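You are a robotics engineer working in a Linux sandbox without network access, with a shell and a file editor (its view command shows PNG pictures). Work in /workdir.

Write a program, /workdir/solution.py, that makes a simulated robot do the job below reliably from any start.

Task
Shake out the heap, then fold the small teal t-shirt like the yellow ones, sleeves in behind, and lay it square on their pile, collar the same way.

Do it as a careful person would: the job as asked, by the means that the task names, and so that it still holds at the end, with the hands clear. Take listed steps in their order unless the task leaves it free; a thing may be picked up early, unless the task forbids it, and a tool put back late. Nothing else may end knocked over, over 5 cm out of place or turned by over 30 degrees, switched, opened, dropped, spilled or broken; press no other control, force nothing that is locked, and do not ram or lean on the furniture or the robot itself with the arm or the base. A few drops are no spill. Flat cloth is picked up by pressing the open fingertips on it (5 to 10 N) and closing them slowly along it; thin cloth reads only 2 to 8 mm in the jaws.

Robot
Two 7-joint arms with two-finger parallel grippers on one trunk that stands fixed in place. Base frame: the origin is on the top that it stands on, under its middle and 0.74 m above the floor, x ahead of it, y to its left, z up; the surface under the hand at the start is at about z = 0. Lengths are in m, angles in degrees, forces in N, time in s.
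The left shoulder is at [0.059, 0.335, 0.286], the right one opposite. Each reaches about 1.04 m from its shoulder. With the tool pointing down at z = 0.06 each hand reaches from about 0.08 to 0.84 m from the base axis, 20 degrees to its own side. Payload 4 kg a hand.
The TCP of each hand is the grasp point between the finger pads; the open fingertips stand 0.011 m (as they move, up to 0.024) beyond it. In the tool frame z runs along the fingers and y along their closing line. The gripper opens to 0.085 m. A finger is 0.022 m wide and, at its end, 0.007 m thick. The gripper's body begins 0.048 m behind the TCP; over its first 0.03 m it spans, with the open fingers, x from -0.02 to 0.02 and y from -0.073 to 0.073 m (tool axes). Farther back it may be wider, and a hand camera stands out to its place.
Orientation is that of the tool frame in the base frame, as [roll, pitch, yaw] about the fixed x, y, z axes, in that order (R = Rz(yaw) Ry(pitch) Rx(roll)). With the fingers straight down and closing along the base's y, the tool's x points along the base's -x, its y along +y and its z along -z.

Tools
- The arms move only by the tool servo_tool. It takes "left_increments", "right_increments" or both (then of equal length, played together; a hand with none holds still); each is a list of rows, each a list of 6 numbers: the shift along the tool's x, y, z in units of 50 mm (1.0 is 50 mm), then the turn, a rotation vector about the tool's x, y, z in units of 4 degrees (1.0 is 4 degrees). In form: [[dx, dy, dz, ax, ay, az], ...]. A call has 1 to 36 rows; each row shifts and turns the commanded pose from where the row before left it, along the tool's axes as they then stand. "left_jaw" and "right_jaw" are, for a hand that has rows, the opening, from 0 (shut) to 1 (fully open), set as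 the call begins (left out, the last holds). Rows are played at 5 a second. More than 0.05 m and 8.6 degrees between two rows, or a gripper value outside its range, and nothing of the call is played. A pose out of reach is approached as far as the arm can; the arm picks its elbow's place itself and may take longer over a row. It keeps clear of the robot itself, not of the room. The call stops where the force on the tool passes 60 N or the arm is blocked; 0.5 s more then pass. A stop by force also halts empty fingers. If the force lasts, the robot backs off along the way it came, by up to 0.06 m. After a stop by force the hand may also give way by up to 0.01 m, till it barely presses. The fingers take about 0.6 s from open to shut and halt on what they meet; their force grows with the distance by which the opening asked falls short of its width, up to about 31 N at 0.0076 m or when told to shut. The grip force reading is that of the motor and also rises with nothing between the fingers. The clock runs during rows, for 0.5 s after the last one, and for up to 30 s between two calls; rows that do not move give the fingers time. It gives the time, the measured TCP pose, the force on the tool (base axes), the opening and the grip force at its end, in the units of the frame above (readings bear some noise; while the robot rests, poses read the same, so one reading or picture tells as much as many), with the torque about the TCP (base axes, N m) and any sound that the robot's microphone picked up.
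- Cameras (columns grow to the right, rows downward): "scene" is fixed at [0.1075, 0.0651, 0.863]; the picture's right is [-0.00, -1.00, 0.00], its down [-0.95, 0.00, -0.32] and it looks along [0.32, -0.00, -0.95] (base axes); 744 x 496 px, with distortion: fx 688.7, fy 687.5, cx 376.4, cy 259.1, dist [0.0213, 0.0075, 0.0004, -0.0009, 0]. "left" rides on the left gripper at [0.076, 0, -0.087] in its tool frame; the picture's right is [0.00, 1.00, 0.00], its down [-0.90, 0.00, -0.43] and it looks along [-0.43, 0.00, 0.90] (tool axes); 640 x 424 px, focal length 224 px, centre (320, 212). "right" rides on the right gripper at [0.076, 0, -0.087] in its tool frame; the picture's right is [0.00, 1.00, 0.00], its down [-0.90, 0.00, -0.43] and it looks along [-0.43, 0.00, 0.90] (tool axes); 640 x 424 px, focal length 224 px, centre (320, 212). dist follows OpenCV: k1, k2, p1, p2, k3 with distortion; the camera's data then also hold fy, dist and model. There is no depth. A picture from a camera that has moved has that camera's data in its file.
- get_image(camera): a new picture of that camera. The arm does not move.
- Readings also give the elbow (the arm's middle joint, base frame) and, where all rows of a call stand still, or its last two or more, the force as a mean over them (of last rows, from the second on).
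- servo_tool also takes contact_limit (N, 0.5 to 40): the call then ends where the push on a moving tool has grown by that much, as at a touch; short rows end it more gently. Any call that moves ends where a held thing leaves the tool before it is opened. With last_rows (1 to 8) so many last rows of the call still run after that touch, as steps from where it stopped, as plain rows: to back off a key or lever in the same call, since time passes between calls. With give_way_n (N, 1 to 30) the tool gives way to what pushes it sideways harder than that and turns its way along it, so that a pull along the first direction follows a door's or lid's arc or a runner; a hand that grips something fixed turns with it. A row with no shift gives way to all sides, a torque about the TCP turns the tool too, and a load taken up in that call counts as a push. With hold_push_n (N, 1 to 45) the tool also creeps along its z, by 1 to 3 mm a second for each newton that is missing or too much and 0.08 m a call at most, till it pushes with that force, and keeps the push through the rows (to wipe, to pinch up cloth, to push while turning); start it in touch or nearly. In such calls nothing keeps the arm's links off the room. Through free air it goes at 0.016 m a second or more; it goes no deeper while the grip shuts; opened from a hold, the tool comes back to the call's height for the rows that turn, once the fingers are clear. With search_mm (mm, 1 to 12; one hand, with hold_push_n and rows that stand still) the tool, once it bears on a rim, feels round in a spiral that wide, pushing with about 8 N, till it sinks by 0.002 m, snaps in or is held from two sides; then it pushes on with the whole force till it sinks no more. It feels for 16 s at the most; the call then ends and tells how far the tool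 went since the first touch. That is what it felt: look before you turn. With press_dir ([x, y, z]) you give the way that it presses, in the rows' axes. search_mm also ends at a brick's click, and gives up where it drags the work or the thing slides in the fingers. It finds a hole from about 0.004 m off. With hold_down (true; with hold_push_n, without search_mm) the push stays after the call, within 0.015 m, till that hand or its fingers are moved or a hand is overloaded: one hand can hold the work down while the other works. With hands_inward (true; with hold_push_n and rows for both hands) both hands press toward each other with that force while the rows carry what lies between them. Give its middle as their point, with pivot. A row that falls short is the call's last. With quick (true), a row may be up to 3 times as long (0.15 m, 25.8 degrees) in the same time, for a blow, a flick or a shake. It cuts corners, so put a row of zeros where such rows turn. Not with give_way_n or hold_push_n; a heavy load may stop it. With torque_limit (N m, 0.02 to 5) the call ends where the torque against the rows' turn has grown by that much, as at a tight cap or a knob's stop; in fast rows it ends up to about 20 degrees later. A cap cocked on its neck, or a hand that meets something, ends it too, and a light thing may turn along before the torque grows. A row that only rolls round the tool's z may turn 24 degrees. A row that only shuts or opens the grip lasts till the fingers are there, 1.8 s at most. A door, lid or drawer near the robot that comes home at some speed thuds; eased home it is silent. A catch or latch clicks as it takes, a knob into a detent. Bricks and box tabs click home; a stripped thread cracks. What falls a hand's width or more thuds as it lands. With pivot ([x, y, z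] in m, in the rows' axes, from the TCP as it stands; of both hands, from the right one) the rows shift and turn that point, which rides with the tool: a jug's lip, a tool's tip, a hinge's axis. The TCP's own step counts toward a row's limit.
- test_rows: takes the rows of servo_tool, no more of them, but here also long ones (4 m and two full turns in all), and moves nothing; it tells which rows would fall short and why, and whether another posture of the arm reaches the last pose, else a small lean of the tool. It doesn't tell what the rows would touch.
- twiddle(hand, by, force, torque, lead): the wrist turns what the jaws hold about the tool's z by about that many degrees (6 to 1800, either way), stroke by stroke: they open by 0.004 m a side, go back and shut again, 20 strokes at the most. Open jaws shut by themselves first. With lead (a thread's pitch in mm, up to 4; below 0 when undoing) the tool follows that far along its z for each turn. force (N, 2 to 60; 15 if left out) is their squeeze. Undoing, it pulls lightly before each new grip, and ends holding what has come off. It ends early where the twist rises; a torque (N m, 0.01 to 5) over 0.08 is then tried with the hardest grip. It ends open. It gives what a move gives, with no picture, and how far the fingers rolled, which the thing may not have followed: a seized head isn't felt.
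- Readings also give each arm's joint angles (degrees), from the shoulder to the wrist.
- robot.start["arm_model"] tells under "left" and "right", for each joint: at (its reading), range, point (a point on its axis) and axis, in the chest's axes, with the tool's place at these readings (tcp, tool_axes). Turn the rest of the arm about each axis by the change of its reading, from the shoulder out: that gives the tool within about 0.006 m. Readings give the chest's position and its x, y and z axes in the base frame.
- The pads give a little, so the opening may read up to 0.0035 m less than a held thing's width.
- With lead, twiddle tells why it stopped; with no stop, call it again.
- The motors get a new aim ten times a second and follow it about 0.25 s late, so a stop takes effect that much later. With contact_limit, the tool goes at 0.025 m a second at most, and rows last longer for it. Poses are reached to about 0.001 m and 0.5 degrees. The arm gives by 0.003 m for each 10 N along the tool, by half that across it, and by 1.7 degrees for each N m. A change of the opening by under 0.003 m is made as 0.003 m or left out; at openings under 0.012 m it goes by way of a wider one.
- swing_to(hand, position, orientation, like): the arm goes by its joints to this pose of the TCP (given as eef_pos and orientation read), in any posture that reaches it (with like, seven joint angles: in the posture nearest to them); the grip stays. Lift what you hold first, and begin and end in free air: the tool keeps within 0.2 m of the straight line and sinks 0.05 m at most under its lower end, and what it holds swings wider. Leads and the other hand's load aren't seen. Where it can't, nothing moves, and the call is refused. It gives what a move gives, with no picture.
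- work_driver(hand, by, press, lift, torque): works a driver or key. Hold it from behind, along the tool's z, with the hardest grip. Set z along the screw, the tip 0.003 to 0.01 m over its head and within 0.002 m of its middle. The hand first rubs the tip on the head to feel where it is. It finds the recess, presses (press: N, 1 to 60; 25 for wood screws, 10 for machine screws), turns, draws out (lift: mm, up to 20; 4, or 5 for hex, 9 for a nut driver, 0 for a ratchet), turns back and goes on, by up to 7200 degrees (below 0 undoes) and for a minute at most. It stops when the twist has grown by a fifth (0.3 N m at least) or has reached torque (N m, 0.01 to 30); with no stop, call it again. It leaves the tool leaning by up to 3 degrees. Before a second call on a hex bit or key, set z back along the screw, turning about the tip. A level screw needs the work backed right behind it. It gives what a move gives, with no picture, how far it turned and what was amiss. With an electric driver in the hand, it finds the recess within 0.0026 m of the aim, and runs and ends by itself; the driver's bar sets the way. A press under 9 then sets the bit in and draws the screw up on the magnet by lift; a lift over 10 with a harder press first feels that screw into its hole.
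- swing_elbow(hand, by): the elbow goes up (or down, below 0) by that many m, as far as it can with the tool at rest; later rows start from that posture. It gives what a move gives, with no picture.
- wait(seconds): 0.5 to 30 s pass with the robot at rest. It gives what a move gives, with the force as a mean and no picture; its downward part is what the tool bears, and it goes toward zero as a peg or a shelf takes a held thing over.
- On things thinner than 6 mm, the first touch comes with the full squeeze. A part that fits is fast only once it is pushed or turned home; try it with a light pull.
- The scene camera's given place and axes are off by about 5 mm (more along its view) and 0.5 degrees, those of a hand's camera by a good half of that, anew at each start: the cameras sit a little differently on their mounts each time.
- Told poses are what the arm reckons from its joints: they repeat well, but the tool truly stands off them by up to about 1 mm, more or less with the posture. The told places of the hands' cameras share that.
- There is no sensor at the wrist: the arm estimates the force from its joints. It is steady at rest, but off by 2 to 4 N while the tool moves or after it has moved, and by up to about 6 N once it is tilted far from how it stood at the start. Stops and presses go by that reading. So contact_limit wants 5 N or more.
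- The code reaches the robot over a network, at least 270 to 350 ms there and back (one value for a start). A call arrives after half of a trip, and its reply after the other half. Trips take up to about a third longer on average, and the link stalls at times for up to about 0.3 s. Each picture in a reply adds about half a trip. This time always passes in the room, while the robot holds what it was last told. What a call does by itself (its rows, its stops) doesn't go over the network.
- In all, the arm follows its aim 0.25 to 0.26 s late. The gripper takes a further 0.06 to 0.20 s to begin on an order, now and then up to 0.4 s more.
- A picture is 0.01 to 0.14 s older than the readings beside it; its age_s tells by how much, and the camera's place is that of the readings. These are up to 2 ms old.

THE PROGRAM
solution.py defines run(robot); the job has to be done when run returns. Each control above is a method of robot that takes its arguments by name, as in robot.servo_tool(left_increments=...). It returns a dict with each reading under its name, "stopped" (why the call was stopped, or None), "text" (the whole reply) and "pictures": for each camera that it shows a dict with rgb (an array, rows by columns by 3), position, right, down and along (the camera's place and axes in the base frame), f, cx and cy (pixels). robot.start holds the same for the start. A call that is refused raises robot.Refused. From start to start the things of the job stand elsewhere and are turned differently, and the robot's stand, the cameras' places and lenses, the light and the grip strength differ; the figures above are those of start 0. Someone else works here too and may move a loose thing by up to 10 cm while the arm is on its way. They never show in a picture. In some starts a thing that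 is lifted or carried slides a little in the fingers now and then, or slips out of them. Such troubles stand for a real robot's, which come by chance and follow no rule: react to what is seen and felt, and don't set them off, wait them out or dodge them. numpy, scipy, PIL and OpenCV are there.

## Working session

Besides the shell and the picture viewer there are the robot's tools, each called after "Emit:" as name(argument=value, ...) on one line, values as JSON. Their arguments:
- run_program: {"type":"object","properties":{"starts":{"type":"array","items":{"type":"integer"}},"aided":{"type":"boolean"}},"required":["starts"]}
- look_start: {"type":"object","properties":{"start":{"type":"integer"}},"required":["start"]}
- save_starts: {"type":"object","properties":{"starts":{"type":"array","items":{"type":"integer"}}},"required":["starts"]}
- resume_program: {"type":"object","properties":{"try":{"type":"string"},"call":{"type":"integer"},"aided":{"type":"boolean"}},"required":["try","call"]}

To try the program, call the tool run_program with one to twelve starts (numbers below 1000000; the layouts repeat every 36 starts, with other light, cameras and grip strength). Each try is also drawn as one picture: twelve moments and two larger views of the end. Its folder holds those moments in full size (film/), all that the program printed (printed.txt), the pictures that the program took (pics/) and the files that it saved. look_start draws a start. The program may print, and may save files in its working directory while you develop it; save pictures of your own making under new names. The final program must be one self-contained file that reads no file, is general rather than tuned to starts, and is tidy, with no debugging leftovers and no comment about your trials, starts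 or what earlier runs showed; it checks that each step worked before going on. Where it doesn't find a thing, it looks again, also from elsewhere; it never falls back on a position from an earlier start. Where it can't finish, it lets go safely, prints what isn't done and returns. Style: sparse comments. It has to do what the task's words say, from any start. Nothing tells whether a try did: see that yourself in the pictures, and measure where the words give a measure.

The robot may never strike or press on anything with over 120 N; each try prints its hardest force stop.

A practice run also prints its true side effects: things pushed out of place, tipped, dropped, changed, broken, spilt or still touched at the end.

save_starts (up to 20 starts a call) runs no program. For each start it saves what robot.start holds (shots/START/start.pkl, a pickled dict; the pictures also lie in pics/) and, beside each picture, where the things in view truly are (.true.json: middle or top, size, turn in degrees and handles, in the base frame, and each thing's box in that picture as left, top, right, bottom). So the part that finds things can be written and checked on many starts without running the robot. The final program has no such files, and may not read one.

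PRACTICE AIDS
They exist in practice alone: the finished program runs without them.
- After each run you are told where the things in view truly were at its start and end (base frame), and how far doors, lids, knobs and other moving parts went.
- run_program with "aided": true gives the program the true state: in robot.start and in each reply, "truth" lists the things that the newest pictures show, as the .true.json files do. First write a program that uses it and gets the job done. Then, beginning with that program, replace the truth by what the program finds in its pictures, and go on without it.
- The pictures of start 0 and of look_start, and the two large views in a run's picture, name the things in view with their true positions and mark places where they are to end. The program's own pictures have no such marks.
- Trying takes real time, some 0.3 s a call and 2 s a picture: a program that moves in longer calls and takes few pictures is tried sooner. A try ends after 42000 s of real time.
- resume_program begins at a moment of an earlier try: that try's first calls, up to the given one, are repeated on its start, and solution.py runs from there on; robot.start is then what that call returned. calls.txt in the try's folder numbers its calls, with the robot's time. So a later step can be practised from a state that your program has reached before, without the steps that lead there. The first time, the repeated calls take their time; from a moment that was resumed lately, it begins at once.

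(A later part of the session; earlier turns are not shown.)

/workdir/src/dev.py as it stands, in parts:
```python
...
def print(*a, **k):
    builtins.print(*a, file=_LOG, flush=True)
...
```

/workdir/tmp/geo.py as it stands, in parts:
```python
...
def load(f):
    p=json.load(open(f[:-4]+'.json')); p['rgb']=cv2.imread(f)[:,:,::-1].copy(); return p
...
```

View /workdir/tmp/a.jpg

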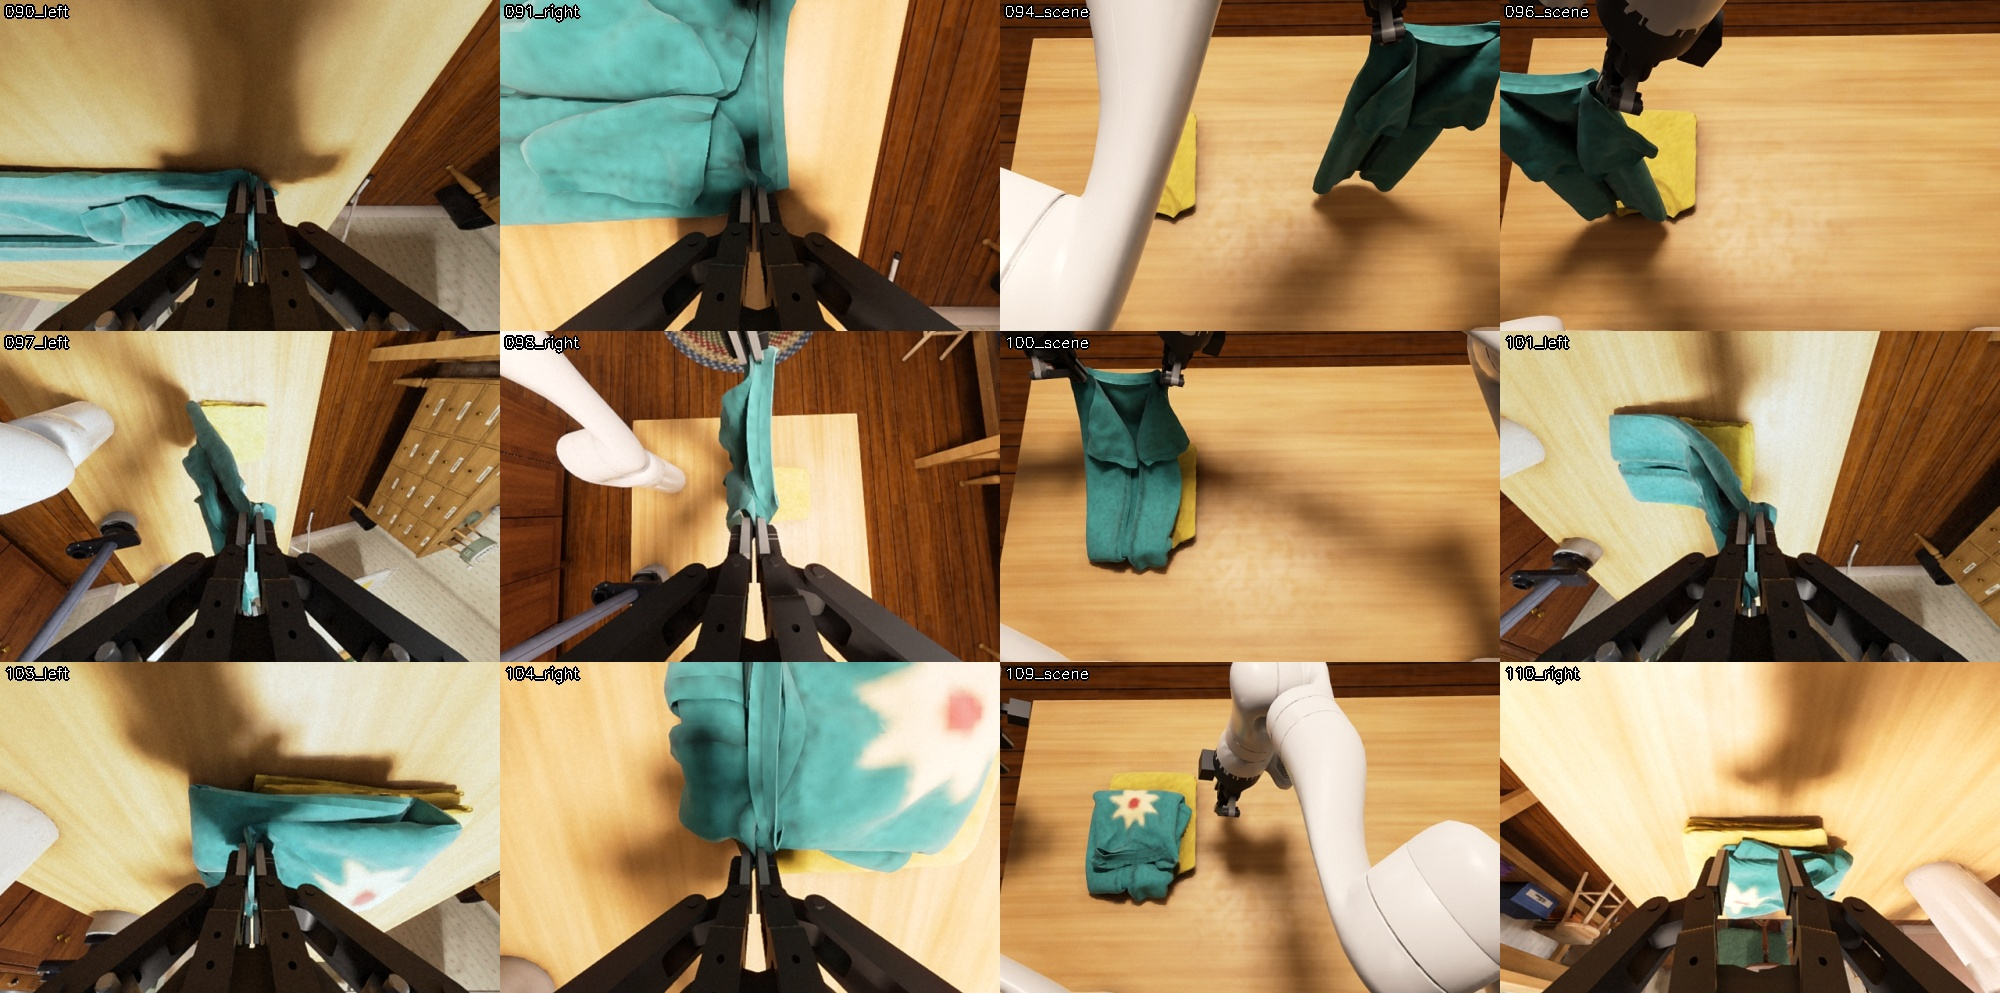

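```bash
cd /workdir && ls && ls runs && cat src/base1.py && cat src/kin.py && cat src/dev.py && cat src/e1.py
```

```text
pics
runs
shots
solution.py
src
start0
tmp
002_start1
004_start0
005_start0
006_start0
007_start0
007_start108
007_start36
007_start72
008_start0
008_start108
008_start144
008_start180
008_start216
008_start252
008_start36
008_start72
009_start0
010_start0
011_start0
012_start0
import time, pickle
import numpy as np
import cv2
from scipy.spatial.transform import Rotation as Rot

HANDS = ("left", "right")
BASES = {"left": np.array([0.06, 0.33]), "right": np.array([0.06, -0.33])}

def wrap(a):
    return (a + 180.0) % 360.0 - 180.0
def heading(v):
    return float(np.degrees(np.arctan2(v[1], v[0])))
def along(deg):
    return np.array([np.cos(np.radians(deg)), np.sin(np.radians(deg))])
def unit(v):
    return np.asarray(v, float) / (np.linalg.norm(v) + 1e-12)
def pose(xy, z, yaw, lean=(0.0, 0.0)):
    return np.array([xy[0], xy[1], z, yaw, lean[0], lean[1]], float)
def frame(q):
    c, s = along(q[3])
    tilt = Rot.from_rotvec([q[5], -q[4], 0.0], degrees=True).as_matrix()
    return tilt @ np.array([[c, s, 0], [s, -c, 0], [0, 0, -1.0]])
def unwound(hand, q):
    q = np.array(q, float)
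    out = heading(q[:2] - BASES[hand])
    q[3] = out + wrap(q[3] - out)
    return q

class Bot:
    def __init__(s, robot):
        s.r = robot; s.spin = {"left": 1, "right": -1}
        s.take(robot.start)
    def take(s, rep):
        s.last = rep; s.q = {}
        for h in HANDS:
            R = Rot.from_euler("xyz", rep[h + "_orientation"], degrees=True).as_matrix()
            lean = unit(R[:2, 2]) * np.degrees(np.arccos(np.clip(-R[2, 2], -1, 1)))
            x = Rot.from_rotvec([-lean[1], lean[0], 0.0], degrees=True).apply(R[:, 0])
            p = rep[h + "_eef_pos"]
            s.q[h] = unwound(h, pose(p, p[2], heading(x), lean))
            out = heading(s.q[h][:2] - BASES[h])
            s.q[h][3] += 360 * round((out - s.spin[h] * rep[h + "_joint angles"][6] - s.q[h][3]) / 360)
        return rep
    def log(s, tag, t0):
        r = s.last
        print(tag, "t", r["time_s"], "real %.0f" % (time.time() - t0), r["stopped"] or "", *[f'{h[0]}:{r[h+"_eef_pos"]} F{r[h+"_contact_force"]} w{r[h+"_width"]} g{r[h+"_grip_force"]}' for h in HANDS], *[l for l in r["text"].split("\n") if not l.startswith(("left_","right_","chest","time_s")) and "joints allow" not in l and "truth" not in l[:10]], flush=True)
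    def play(s, paths, jaw=None, **kw):
        n = max(len(v) for v in paths.values())
        if not isinstance(jaw, dict): jaw = {} if jaw is None else {h: jaw for h in paths}
        for i in range(0, n, 36):
            t0 = time.time()
            a = {h + "_jaw": min(1.0, v / 0.085) for h, v in jaw.items()}
            for h, path in paths.items():
                rows = []; prev = s.q[h]
                for q in path[i:i + 36]:
                    R = frame(prev)
                    rows.append([*map(float, R.T @ (q[:3] - prev[:3]) / 0.05), *map(float, Rot.from_matrix(R.T @ frame(q)).as_rotvec(degrees=True) / 4)])
                    prev = q
                a[h + "_increments"] = rows
            s.take(s.r.servo_tool(**a, **kw)); s.log("servo %d" % min(36, n - i), t0)
            if s.last["stopped"]: break
        return s.last
    def route(s, *stops, step=0.045, turn=8.0, start=None):
        paths = {h: [] for h in stops[0]}
        cur = {h: (start or s.q)[h] for h in paths}
        for stop in stops:
            goal = {h: unwound(h, stop[h]) for h in paths}
            n = 1
            for h in paths:
                d = goal[h] - cur[h]
                n = max(n, int(np.ceil(np.linalg.norm(d[:3]) / step)), int(np.ceil(np.linalg.norm(d[3:]) * 1.1 / turn)))
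            for h in paths:
                paths[h] += [cur[h] + (goal[h] - cur[h]) * k / n for k in range(1, n + 1)]
            cur = goal
        return paths
    def go(s, *stops, step=0.045, turn=22.0, jaw=None, **kw):
        if step > 0.049 or turn > 8.5: kw["quick"] = True
        return s.play(s.route(*stops, step=step, turn=turn), jaw, **kw)
    def still(s, hands, n, jaw=None, **kw):
        return s.play({h: [s.q[h]] * n for h in hands}, jaw, **kw)
    def look(s, cam):
        t0 = time.time()
        rep = s.r.get_image(camera=cam)
        s.truth = [t for t in rep.get("truth", []) if "teal" in t["name"]]
        print("look", cam, "real %.1f" % (time.time() - t0), [(t["own_corners"],t["neck"],t["lies_open"],t["top_z"]) for t in s.truth], flush=True)
        return rep["pictures"][cam]
SHOULDER_Z, UPPER_ARM, FOREARM, WRIST = 0.286, 0.421, 0.3144, 0.3095
TIP = 0.0248
HAND_BALLS = np.array([[0, 0, -0.005, 0.025], [0, 0.035, -0.07, 0.033], [0, -0.035, -0.07, 0.033],
                       [-0.01, 0, -0.13, 0.055], [0.078, 0, -0.10, 0.03], [0.045, 0, -0.17, 0.05],
                       [0, 0, -0.22, 0.045], [0, 0, -0.31, 0.055]])
RADII = np.r_[HAND_BALLS[:, 3], 0.045, 0.045, 0.05, 0.07, 0.05, 0.05, 0.05]

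def frames(Q):
    Q = np.atleast_2d(Q)
    c, s, o = np.cos(np.radians(Q[:, 3])), np.sin(np.radians(Q[:, 3])), np.zeros(len(Q))
    tilt = Rot.from_rotvec(np.c_[Q[:, 5], -Q[:, 4], o], degrees=True).as_matrix()
    return tilt @ np.stack([c, s, o, s, -c, o, o, o, o - 1], 1).reshape(-1, 3, 3)

def from_tip(Q):
    """TCP poses that put the lowest edge of the shut fingertips at the given points."""
    Q = np.array(Q, float); flat = Q.reshape(-1, 6)
    R = frames(flat)
    edge = -0.011 * np.clip(R[:, 2, 0] / 0.25, -1, 1)
    flat[:, :3] -= R[:, :, 2] * TIP
    flat[:, :2] -= R[:, :2, 0] * edge[:, None] * 0.6
    flat[:, 2] += 0.011 * np.abs(R[:, 2, 0])
    return Q

def fixed_balls(hand):
    other = BASES["right" if hand == "left" else "left"]
    balls = [[*other, z, 0.05] for z in (0.03, 0.1, 0.17)] + [[*other, 0.27, 0.07]]
    balls += [[0.01, 0, z, 0.06] for z in (0.03, 0.1)] + [[-0.02, 0, z, 0.03] for z in np.arange(0.2, 0.9, 0.08)]
    return np.array(balls)

def gaps(A, ra, B, rb):
    a, b = A.reshape(-1, 3).astype(np.float32), B.reshape(-1, 3).astype(np.float32)
    d = np.sqrt(np.maximum((a * a).sum(1)[:, None] + (b * b).sum(1) - 2 * a @ b.T, 0))
    d = d.reshape(len(A), len(ra), len(B), len(rb)) - ra[:, None, None].astype(np.float32)
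    return (d.min(1) - rb).min(2)

def posture(hand, Q):
    """Room left to the arm's limits (m) and balls that cover the arm, with the elbow up."""
    R = frames(Q); z = R[:, :, 2]
    shoulder = np.r_[BASES[hand], SHOULDER_Z]
    wrist = Q[:, :3] - z * WRIST
    v = wrist - shoulder
    d, r = np.linalg.norm(v, axis=1), np.linalg.norm(v[:, :2], axis=1) + 1e-9
    rise = np.arctan2(v[:, 2], r) + np.arccos(np.clip((UPPER_ARM ** 2 + d * d - FOREARM ** 2) / (2 * UPPER_ARM * d), -1, 1))
    elbow = shoulder + UPPER_ARM * np.c_[v[:, :2] * (np.cos(rise) / r)[:, None], np.sin(rise)]
    fore = (wrist - elbow) / np.linalg.norm(wrist - elbow, axis=1)[:, None]
    bend = np.cross(fore, z); bend /= np.linalg.norm(bend, axis=1)[:, None] + 1e-9
    angle = lambda a, b: np.degrees(np.arccos(np.clip((a * b).sum(1), -1, 1)))
    j5 = angle(bend, np.c_[-v[:, 1] / r, v[:, 0] / r, 0 * r])
    j6, j7 = angle(fore, z), angle(np.cross(z, bend), R[:, :, 0])
    out = Q[:, :2] - BASES[hand]
    turn = np.abs(wrap(Q[:, 3] - np.degrees(np.arctan2(out[:, 1], out[:, 0]))))
    balls = Q[:, None, :3] + np.einsum("nij,kj->nki", R, HAND_BALLS[:, :3])
    links = [wrist + (elbow - wrist) * t for t in (0.25, 0.5, 0.75, 1)] + [elbow + (shoulder - elbow) * t for t in (0.25, 0.5, 0.75)]
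    own = (np.linalg.norm(balls[:, :, :2] - BASES[hand], axis=2) - HAND_BALLS[:, 3]).min(1) - 0.07
    balls = np.concatenate([balls, np.stack(links, 1)], 1)
    fixed = fixed_balls(hand)
    room = np.min([0.722 - d, d - 0.262, r - 0.15, own, 0.002 * (112 - j6), 0.002 * (j6 - 10), 0.001 * (125 - j5),
                   0.001 * (150 - j7), 0.001 * (155 - turn), gaps(balls, RADII, fixed[None, :, :3], fixed[:, 3])[:, 0] - 0.01], 0)
    return room, balls

def strain(room):
    return np.maximum(0.03 - room, 0) ** 2 * 1500 + np.maximum(-room, 0) * 300

def two_hand_poses(stops, orders=(0, 1), keep=10):
    """stops: (a, b, z, pinch). Returns cost, order, list of {hand: tip pose}."""
    best = (np.inf, None, None)
    for order in orders:
        total, picks = np.zeros((2, 2)), []
        for a, b, z, pinch in stops:
            ends = (a, b) if order == 0 else (b, a)
            out, side = [g.ravel() for g in np.meshgrid([-30, -15, 0, 10, 20, 30, 40], [0] if pinch else [-35, -18, 0, 18, 35])]
            options = []
            for i, hand in enumerate(HANDS):
                inward = unit(np.subtract(ends[1 - i], ends[i]))
                lean = out[:, None] * inward + side[:, None] * [-inward[1], inward[0]]
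                yaws = [unwound(hand, pose(ends[i], z, heading(inward) + flip))[3] for flip in (0, 180)]
                Q = np.array([[*ends[i], z, yaw, *l] for yaw in yaws for l in lean])
                room, balls = posture(hand, from_tip(Q))
                cost = (strain(room).reshape(2, -1) + ((out - 5) / 35) ** 2 * (1 if pinch else 0.3) + (side / 35) ** 2 * 0.5)
                top = (np.argsort(cost, 1)[:, :keep] + [[0], [len(out)]]).ravel()
                options.append((Q[top], cost.ravel()[top], balls[top]))
            (Ql, cl, bl), (Qr, cr, br) = options
            n = len(Ql) // 2
            both = (cl[:, None] + cr + strain(gaps(bl, RADII, br, RADII) - 0.005)).reshape(2, n, 2, n).transpose(0, 2, 1, 3).reshape(2, 2, -1)
            total += both.min(2)
            picks.append((Ql.reshape(2, n, 6), Qr.reshape(2, n, 6), both.argmin(2), n))
        i, j = np.unravel_index(total.argmin(), (2, 2))
        if total[i, j] < best[0]:
            best = (total[i, j], order, [dict(left=Ql[i, k[i, j] // n], right=Qr[j, k[i, j] % n]) for Ql, Qr, k, n in picks])
    return best
import os, re, builtins
_LOG = open("log.txt", "w")
def print(*a, **k):
    builtins.print(*a, file=_LOG, flush=True)
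def variant():
    m = re.search(r"start(\d+)", os.getcwd())
    if m: return int(m.group(1)) // 36
    for k in range(100):
        try:
            os.mkdir(f"/tmp/var_{k}"); return k
        except FileExistsError: pass
def T(stop,dz=0): return {h:from_tip(q+[0,0,dz,0,0,0]) for h,q in stop.items()}
def pinch(b,stop,w=0.03,z=0.002):
    b.go(T(stop,0.1),jaw=w,step=0.1)
    b.go(T(stop,0.03),T(stop,z),turn=8)
    b.still(HANDS,2,hold_push_n=7)
    b.still(HANDS,1,jaw=0,hold_push_n=7)
def park(b):
    b.go(dict(left=pose([.42,.25],.25,-30),right=pose([.42,-.42],.25,60)),step=.1)
def fold(b,a0,b0,a1,b1,h,orders=(0,1),w=.03):
    a0,b0,a1,b1=map(np.array,(a0,b0,a1,b1))
    c,o,st=two_hand_poses([(a0,b0,0,True),(a1,b1,0.012,True)],orders)
    print(c,o,st)
    pinch(b,st[0],w)
    n=max(8,int(np.linalg.norm(a1-a0)/0.025))
    stops=[]
    for t in np.arange(1,n+1)/n:
        s=(1-np.cos(np.pi*t))/2
        stops.append(T({k:st[0][k]+(st[1][k]-st[0][k])*s+[0,0,h*np.linalg.norm(st[1][k][:2]-st[0][k][:2])/2*np.sin(np.pi*t),0,0,0] for k in HANDS}))
    b.go(*stops,turn=8)
    b.look("left");b.look("right")
    b.still(HANDS,1,jaw=0.03)
    b.go(T(st[1],.1),turn=8)
    park(b); b.look("scene")
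def run(robot):
    b = Bot(robot)
    A,B=np.array([0.632,-0.063]),np.array([0.632,-0.204])
    up=along(178); lf=along(88); c=np.array([.414,.27])+up*0.085; s=0.072
    def at(u,z,p=False): return (c-up*u+lf*s,c-up*u-lf*s,z,p)
    c_,o,st=two_hand_poses([(A,B,0,True),(A-[.1,0],B-[.1,0],.2,False),(A-[.25,0],B-[.25,0],.47,False),at(0,.47),at(-0.01,.445),at(.195,.245),at(0,.06,True)],(0,))
    print(c_,st)
    pinch(b,st[0],0.035,0.004)
    b.look("left");b.look("right")
    b.go(T(st[1]),T(st[2]),turn=8,step=.03)
    b.look("scene")
    b.go(T(st[3]),turn=8,step=.025)
    b.look("scene");b.look("left");b.look("right")
    b.go(T(st[4]),T(st[5]),turn=8,step=.025)
    b.look("scene");b.look("left")
    b.go(T(st[6]),turn=8,step=.025)
    b.look("left");b.look("right")
    b.still(HANDS,1,jaw=0.035)
    b.go(T(st[6],.1),turn=8)
    b.go(dict(left=pose([.45,.45],.25,-90),right=pose([.42,.12],.15,-90,[0,15])),step=.1)
    b.look("scene");b.look("right")
```

```bash
cd /workdir && cat tmp/geo.py tmp/tile.py; ls tmp; ls shots/0 shots/0/pics; cat shots/0/pics/000_scene.true.json; ls runs/012_start0 runs/012_start0/*/ | head -60
```

```text
import numpy as np,cv2
def project(p,P):
    P=np.asarray(P,float); d=P-np.asarray(p['position'])
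    z=d@np.asarray(p['along']); x=d@np.asarray(p['right'])/z; y=d@np.asarray(p['down'])/z
    if p.get('dist') is not None:
        k1,k2,p1,p2,k3=p['dist']; r=x*x+y*y; g=1+k1*r+k2*r*r+k3*r**3
        x,y=x*g+2*p1*x*y+p2*(r+2*x*x),y*g+p1*(r+2*y*y)+2*p2*x*y
        x=np.where(r>1.5,1e3,x)
    u=p['f']*x+p['cx']; v=p.get('fy',p['f'])*y+p['cy']
    return np.stack([np.where(z>0.01,u,-1e4),v],-1)
def ortho(p,x0=-0.3,x1=0.9,y0=-0.8,y1=0.9,res=0.003,z=0):
    xs=np.arange(x1,x0,-res); ys=np.arange(y1,y0,-res)
    X,Y=np.meshgrid(xs,ys,indexing='ij')
    uv=project(p,np.stack([X,Y,0*X+z],-1)).astype(np.float32)
    return cv2.remap(np.ascontiguousarray(p['rgb']),uv[...,0],uv[...,1],cv2.INTER_LINEAR)
import json
def load(f):
    p=json.load(open(f[:-4]+'.json')); p['rgb']=cv2.imread(f)[:,:,::-1].copy(); return p
def grid(o,x1,y1,res,step=0.05):
    o=o[:,:,::-1].copy()
    for x in np.arange(-1,1,step):
        v=int(round((x1-x)/res))
        if 0<=v<o.shape[0]: o[v,::4]=255; cv2.putText(o,'%.2f'%x,(2,v-2),0,.4,(0,0,0),1)
        u=int(round((y1-x)/res))
        if 0<=u<o.shape[1]: o[::4,u]=255; cv2.putText(o,'%.2f'%x,(u+2,12),0,.4,(0,0,0),1)
    return o
import sys,cv2,numpy as np,os
out,cols,w=sys.argv[1],int(sys.argv[2]),int(sys.argv[3])
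ims=[]
for f in sys.argv[4:]:
    im=cv2.imread(f)
    if not ims: h=int(w*im.shape[0]/im.shape[1])
    im=cv2.resize(im,(w,h),interpolation=cv2.INTER_AREA if w<im.shape[1] else cv2.INTER_CUBIC)
    t=os.path.basename(f)[:-4]
    if len({os.path.dirname(a) for a in sys.argv[4:]})>1: t=f.split('/')[1].split('start')[-1]+':'+t
    cv2.putText(im,t,(4,16),0,.5,(0,0,0),3);cv2.putText(im,t,(4,16),0,.5,(255,255,255),1); ims.append(im)
while len(ims)%cols: ims.append(ims[0]*0)
cv2.imwrite(out,np.vstack([np.hstack(ims[i:i+cols]) for i in range(0,len(ims),cols)]))
a.jpg
a.py
geo.py
k.py
m0.jpg
m1.jpg
m2.jpg
m2.py
mont.py
tile.py
shots/0:
pics
start.pkl

shots/0/pics:
000_left.json
000_left.png
000_left.true.json
000_right.json
000_right.png
000_right.true.json
000_scene.json
000_scene.png
000_scene.true.json
{"time_s": 0.0, "things": [{"name": "small teal t-shirt", "centre": [0.406, -0.019, 0.031], "corners": [[0.308, -0.055, 0.001], [0.493, -0.109, 0.019], [0.497, -0.01, 0.074], [0.35, 0.094, 0.002]], "top_z": 0.101, "own_corners": [[0.439, -0.012, 0.008], [0.415, -0.002, 0.001], [0.36, 0.074, 0.001], [0.42, -0.122, 0.002]], "lies_open": 0.21, "neck": [0.361, -0.03, 0.002], "box": [358, 166, 529, 327]}, {"name": "folded yellow t-shirt", "centre": [0.414, 0.267, 0.031], "size": [0.189, 0.229, 0.021], "yaw": 88.0, "tilt": 0, "foot_top_z": [0.021, 0.042], "box": [147, 165, 293, 326]}, {"name": "folded yellow t-shirt", "centre": [0.415, 0.277, 0.01], "size": [0.189, 0.229, 0.021], "yaw": 86.0, "tilt": 0, "foot_top_z": [-0.002, 0.022], "box": [145, 182, 294, 327]}]}runs/012_start0:
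calls.txt
film
film.png
log.txt
pics
printed.txt
solution.py

runs/012_start0/film/:
00_116s.png
01_116s.png
02_123s.png
03_123s.png
04_131s.png
05_131s.png
06_136s.png
07_142s.png
08_150s.png
09_150s.png
10_156s.png
11_157s.png

runs/012_start0/pics/:
084_scene.json
084_scene.png
090_left.json
090_left.png
091_right.json
091_right.png
094_scene.json
094_scene.png
096_scene.json
096_scene.png
097_left.json
097_left.png
098_right.json
098_right.png
100_scene.json
100_scene.png
101_left.json
101_left.png
103_left.json
103_left.png
104_right.json
104_right.png
109_scene.json
109_scene.png
110_right.json
110_right.png
```

View /workdir/runs/012_start0/film.png

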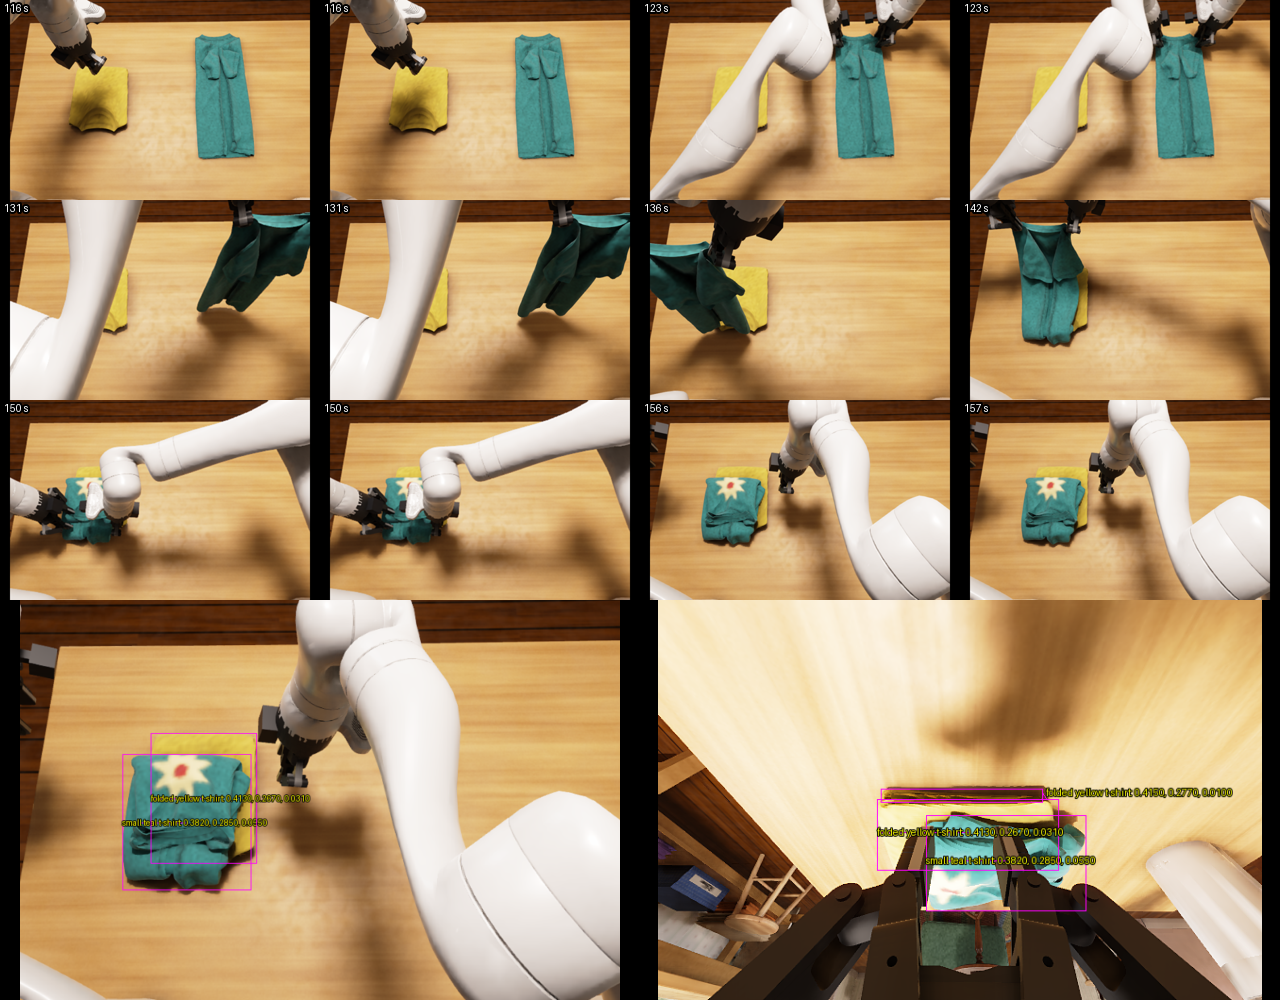

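View /workdir/runs/010_start0/film.png

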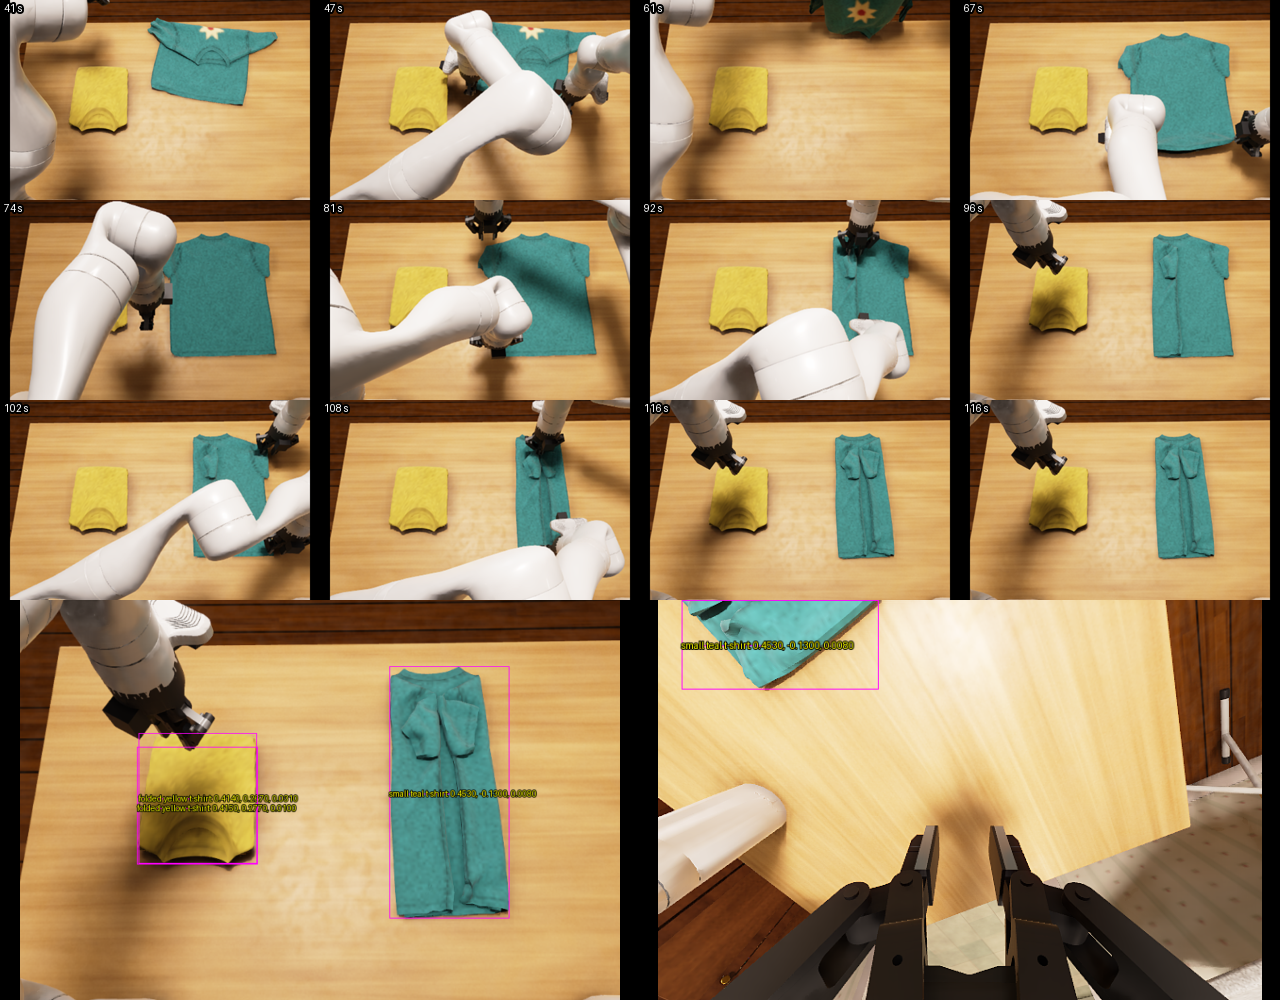

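View /workdir/start0/pics/000_scene.png

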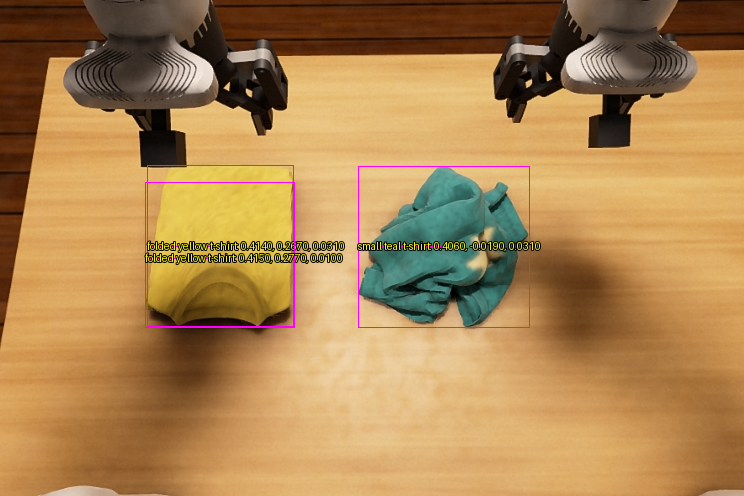

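```bash
cd /workdir && cut -c1-150 runs/011_start0/calls.txt | tail -40; ls runs/011_start0/pics; tail -22 runs/011_start0/solution.py; grep -n look runs/011_start0/log.txt | cut -c1-260
```

```text
53 102.3 s servo_tool
54 103.6 s servo_tool
55 105.0 s servo_tool
56 107.6 s servo_tool
57 108.0 s get_image
58 108.6 s get_image
59 110.2 s servo_tool
60 112.7 s servo_tool
61 115.5 s servo_tool
62 115.8 s get_image
63 119.8 s servo_tool
64 121.6 s servo_tool
65 122.9 s servo_tool
66 124.4 s servo_tool
67 128.0 s servo_tool
68 128.4 s get_image
69 129.0 s get_image
70 130.6 s servo_tool
71 132.8 s servo_tool
72 135.7 s servo_tool
73 136.2 s get_image
74 140.0 s servo_tool
75 142.2 s servo_tool
76 143.5 s servo_tool
77 145.6 s servo_tool
78 145.9 s get_image
79 146.4 s get_image
80 146.9 s get_image
81 150.8 s servo_tool
82 151.2 s get_image
83 155.2 s servo_tool
84 155.5 s get_image
85 160.1 s servo_tool
86 160.5 s get_image
87 161.0 s get_image
88 162.6 s servo_tool
89 164.1 s servo_tool
90 167.9 s servo_tool
91 168.2 s get_image
92 168.8 s get_image
083_scene.json
083_scene.png
090_left.json
090_left.png
091_right.json
091_right.png
096_scene.json
096_scene.png
102_left.json
102_left.png
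103_right.json
103_right.png
104_scene.json
104_scene.png
106_scene.json
106_scene.png
108_scene.json
108_scene.png
110_scene.json
110_scene.png
111_left.json
111_left.png
115_scene.json
115_scene.png
116_right.json
116_right.png
    b.still(HANDS,1,jaw=0.03)
    b.go(T(st[1],.1),turn=8)
    park(b); b.look("scene")
def run(robot):
    b = Bot(robot)
    A,B=np.array([0.232,-0.06]),np.array([0.236,-0.207])
    fold(b,A,B,[.605,-0.06],[.605,-0.207],0.7,(0,),.04)
    A,B=np.array([0.617,-0.064]),np.array([0.617,-0.204])
    up=along(178); lf=along(88); c=np.array([.414,.27])+up*0.085; s=0.072
    c_,o,st=two_hand_poses([(A,B,0,True),(A-[.1,0],B-[.1,0],.2,False),(A-[.1,0],B-[.1,0],.29,False),(c-up*.2+lf*s,c-up*.2-lf*s,.29,False),(c-up*.2+lf*s,c-up*.2-lf*s,.24,False),(c+lf*s,c-lf*s,.055,True)],(0,))
    pinch(b,st[0],0.045,0.008)
    b.look("left");b.look("right");b.look("scene")
    b.go(T(st[1]),T(st[2]),turn=8,step=.03)
    b.look("scene")
    b.go(T(st[3]),turn=8,step=.03)
    b.look("scene")
    b.go(T(st[4]),T(st[5]),turn=8,step=.02)
    b.look("scene");b.look("left")
    b.still(HANDS,1,jaw=0.04)
    b.go(T(st[5],.1),turn=8)
    b.go(dict(left=pose([.45,.45],.25,-90),right=pose([.42,.05],.2,90,[0,25])),step=.1)
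    b.look("scene");b.look("right")
9:look left real 3.8 [([[0.618, -0.145, 0.029], [0.601, -0.112, 0.038], [0.532, -0.097, 0.009], [0.57, -0.193, 0.008]], [0.638, -0.131, 0.002], 0.25, 0.048)]
10:look right real 5.5 [([[0.618, -0.145, 0.029], [0.601, -0.111, 0.038], [0.532, -0.097, 0.009], [0.57, -0.193, 0.008]], [0.638, -0.131, 0.002], 0.25, 0.048)]
14:look scene real 0.9 [([[0.622, -0.144, 0.009], [0.632, -0.115, 0.005], [0.531, -0.098, 0.009], [0.568, -0.193, 0.009]], [0.636, -0.13, 0.002], 0.25, 0.049)]
19:look left real 4.4 [([[0.629, -0.149, 0.009], [0.636, -0.111, 0.016], [0.539, -0.097, 0.009], [0.575, -0.192, 0.008]], [0.642, -0.129, 0.004], 0.24, 0.038)]
20:look right real 6.7 [([[0.629, -0.149, 0.009], [0.636, -0.111, 0.016], [0.539, -0.097, 0.009], [0.575, -0.192, 0.008]], [0.642, -0.129, 0.004], 0.24, 0.038)]
21:look scene real 7.5 [([[0.629, -0.149, 0.009], [0.636, -0.111, 0.016], [0.539, -0.097, 0.009], [0.575, -0.192, 0.008]], [0.642, -0.129, 0.004], 0.24, 0.038)]
23:look scene real 3.0 [([[0.532, -0.156, 0.288], [0.542, -0.101, 0.289], [0.503, -0.091, 0.195], [0.532, -0.139, 0.092]], [0.554, -0.087, 0.231], 0.11, 0.309)]
25:look scene real 3.2 [([[0.543, 0.242, 0.305], [0.557, 0.305, 0.29], [0.521, 0.315, 0.197], [0.555, 0.265, 0.105]], [0.571, 0.324, 0.233], 0.12, 0.32)]
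27:look scene real 5.6 [([[0.349, 0.24, 0.066], [0.352, 0.31, 0.073], [0.416, 0.313, 0.073], [0.547, 0.276, 0.012]], [0.392, 0.329, 0.084], 0.25, 0.11)]
28:look left real 7.8 [([[0.349, 0.24, 0.066], [0.352, 0.31, 0.073], [0.416, 0.313, 0.073], [0.547, 0.275, 0.012]], [0.392, 0.329, 0.084], 0.25, 0.11)]
32:look scene real 0.9 [([[0.304, 0.258, 0.056], [0.301, 0.287, 0.052], [0.42, 0.313, 0.075], [0.547, 0.274, 0.009]], [0.399, 0.328, 0.088], 0.29, 0.112)]
33:look right real 0.7 [([[0.304, 0.258, 0.056], [0.301, 0.287, 0.052], [0.42, 0.313, 0.075], [0.547, 0.274, 0.009]], [0.399, 0.328, 0.088], 0.29, 0.112)]
```

```bash
cd /workdir && python tmp/tile.py tmp/a.jpg 2 744 runs/011_start0/pics/096_scene.png runs/011_start0/pics/090_left.png
```

```text
(no output)
```

View /workdir/tmp/a.jpg

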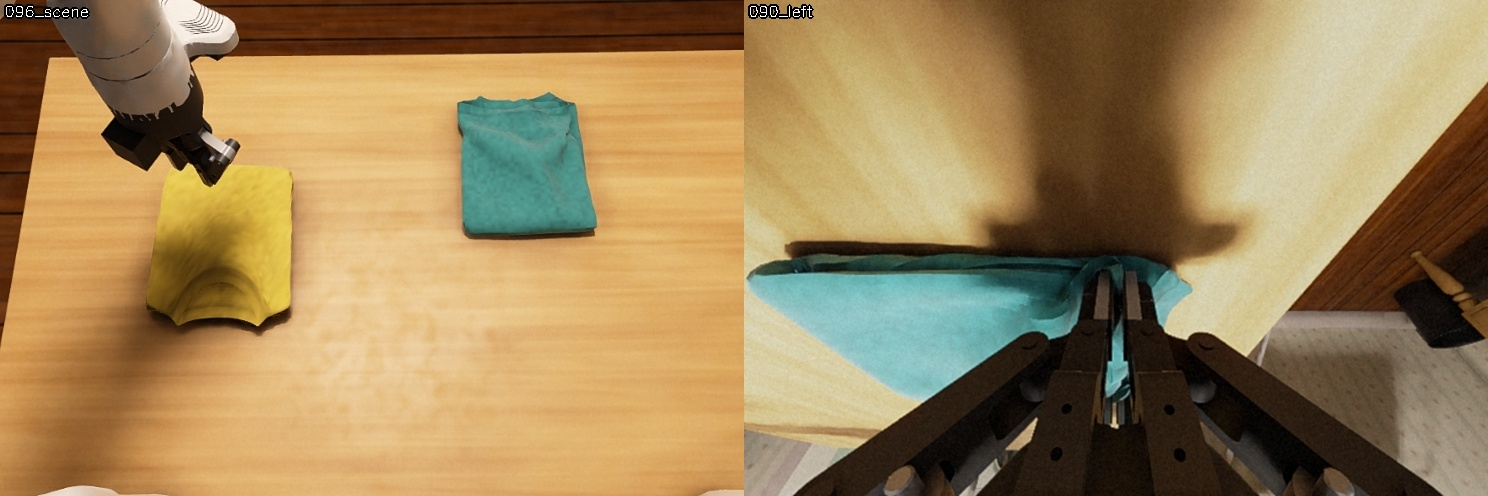

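```bash
cd /workdir && cat >> tmp/geo.py <<'E'
def ground(p,uv,z=0):
    uv=np.asarray(uv,float).reshape(-1,1,2)
    K=np.array([[p['f'],0,p['cx']],[0,p.get('fy',p['f']),p['cy']],[0,0,1]],float)
    n=cv2.undistortPoints(uv,K,np.array(p.get('dist') or [0]*5,float))[:,0]
    d=n[:,:1]*p['right']+n[:,1:]*np.array(p['down'])+p['along']
    return (p['position']+d*((z-p['position'][2])/d[:,2:]))[:,:2]
E
python -c "
import sys; sys.path.insert(0,'tmp')
from geo import *
p=load('runs/011_start0/pics/096_scene.png')
print(ground(p,[(463,235),(596,230)],0.015),ground(p,[(477,95),(550,92)],0.003))"
```

```text
[[ 0.42719269 -0.04950198]
 [ 0.43382979 -0.22476129]] [[ 0.64610558 -0.08018389]
 [ 0.65061889 -0.18492855]]
```

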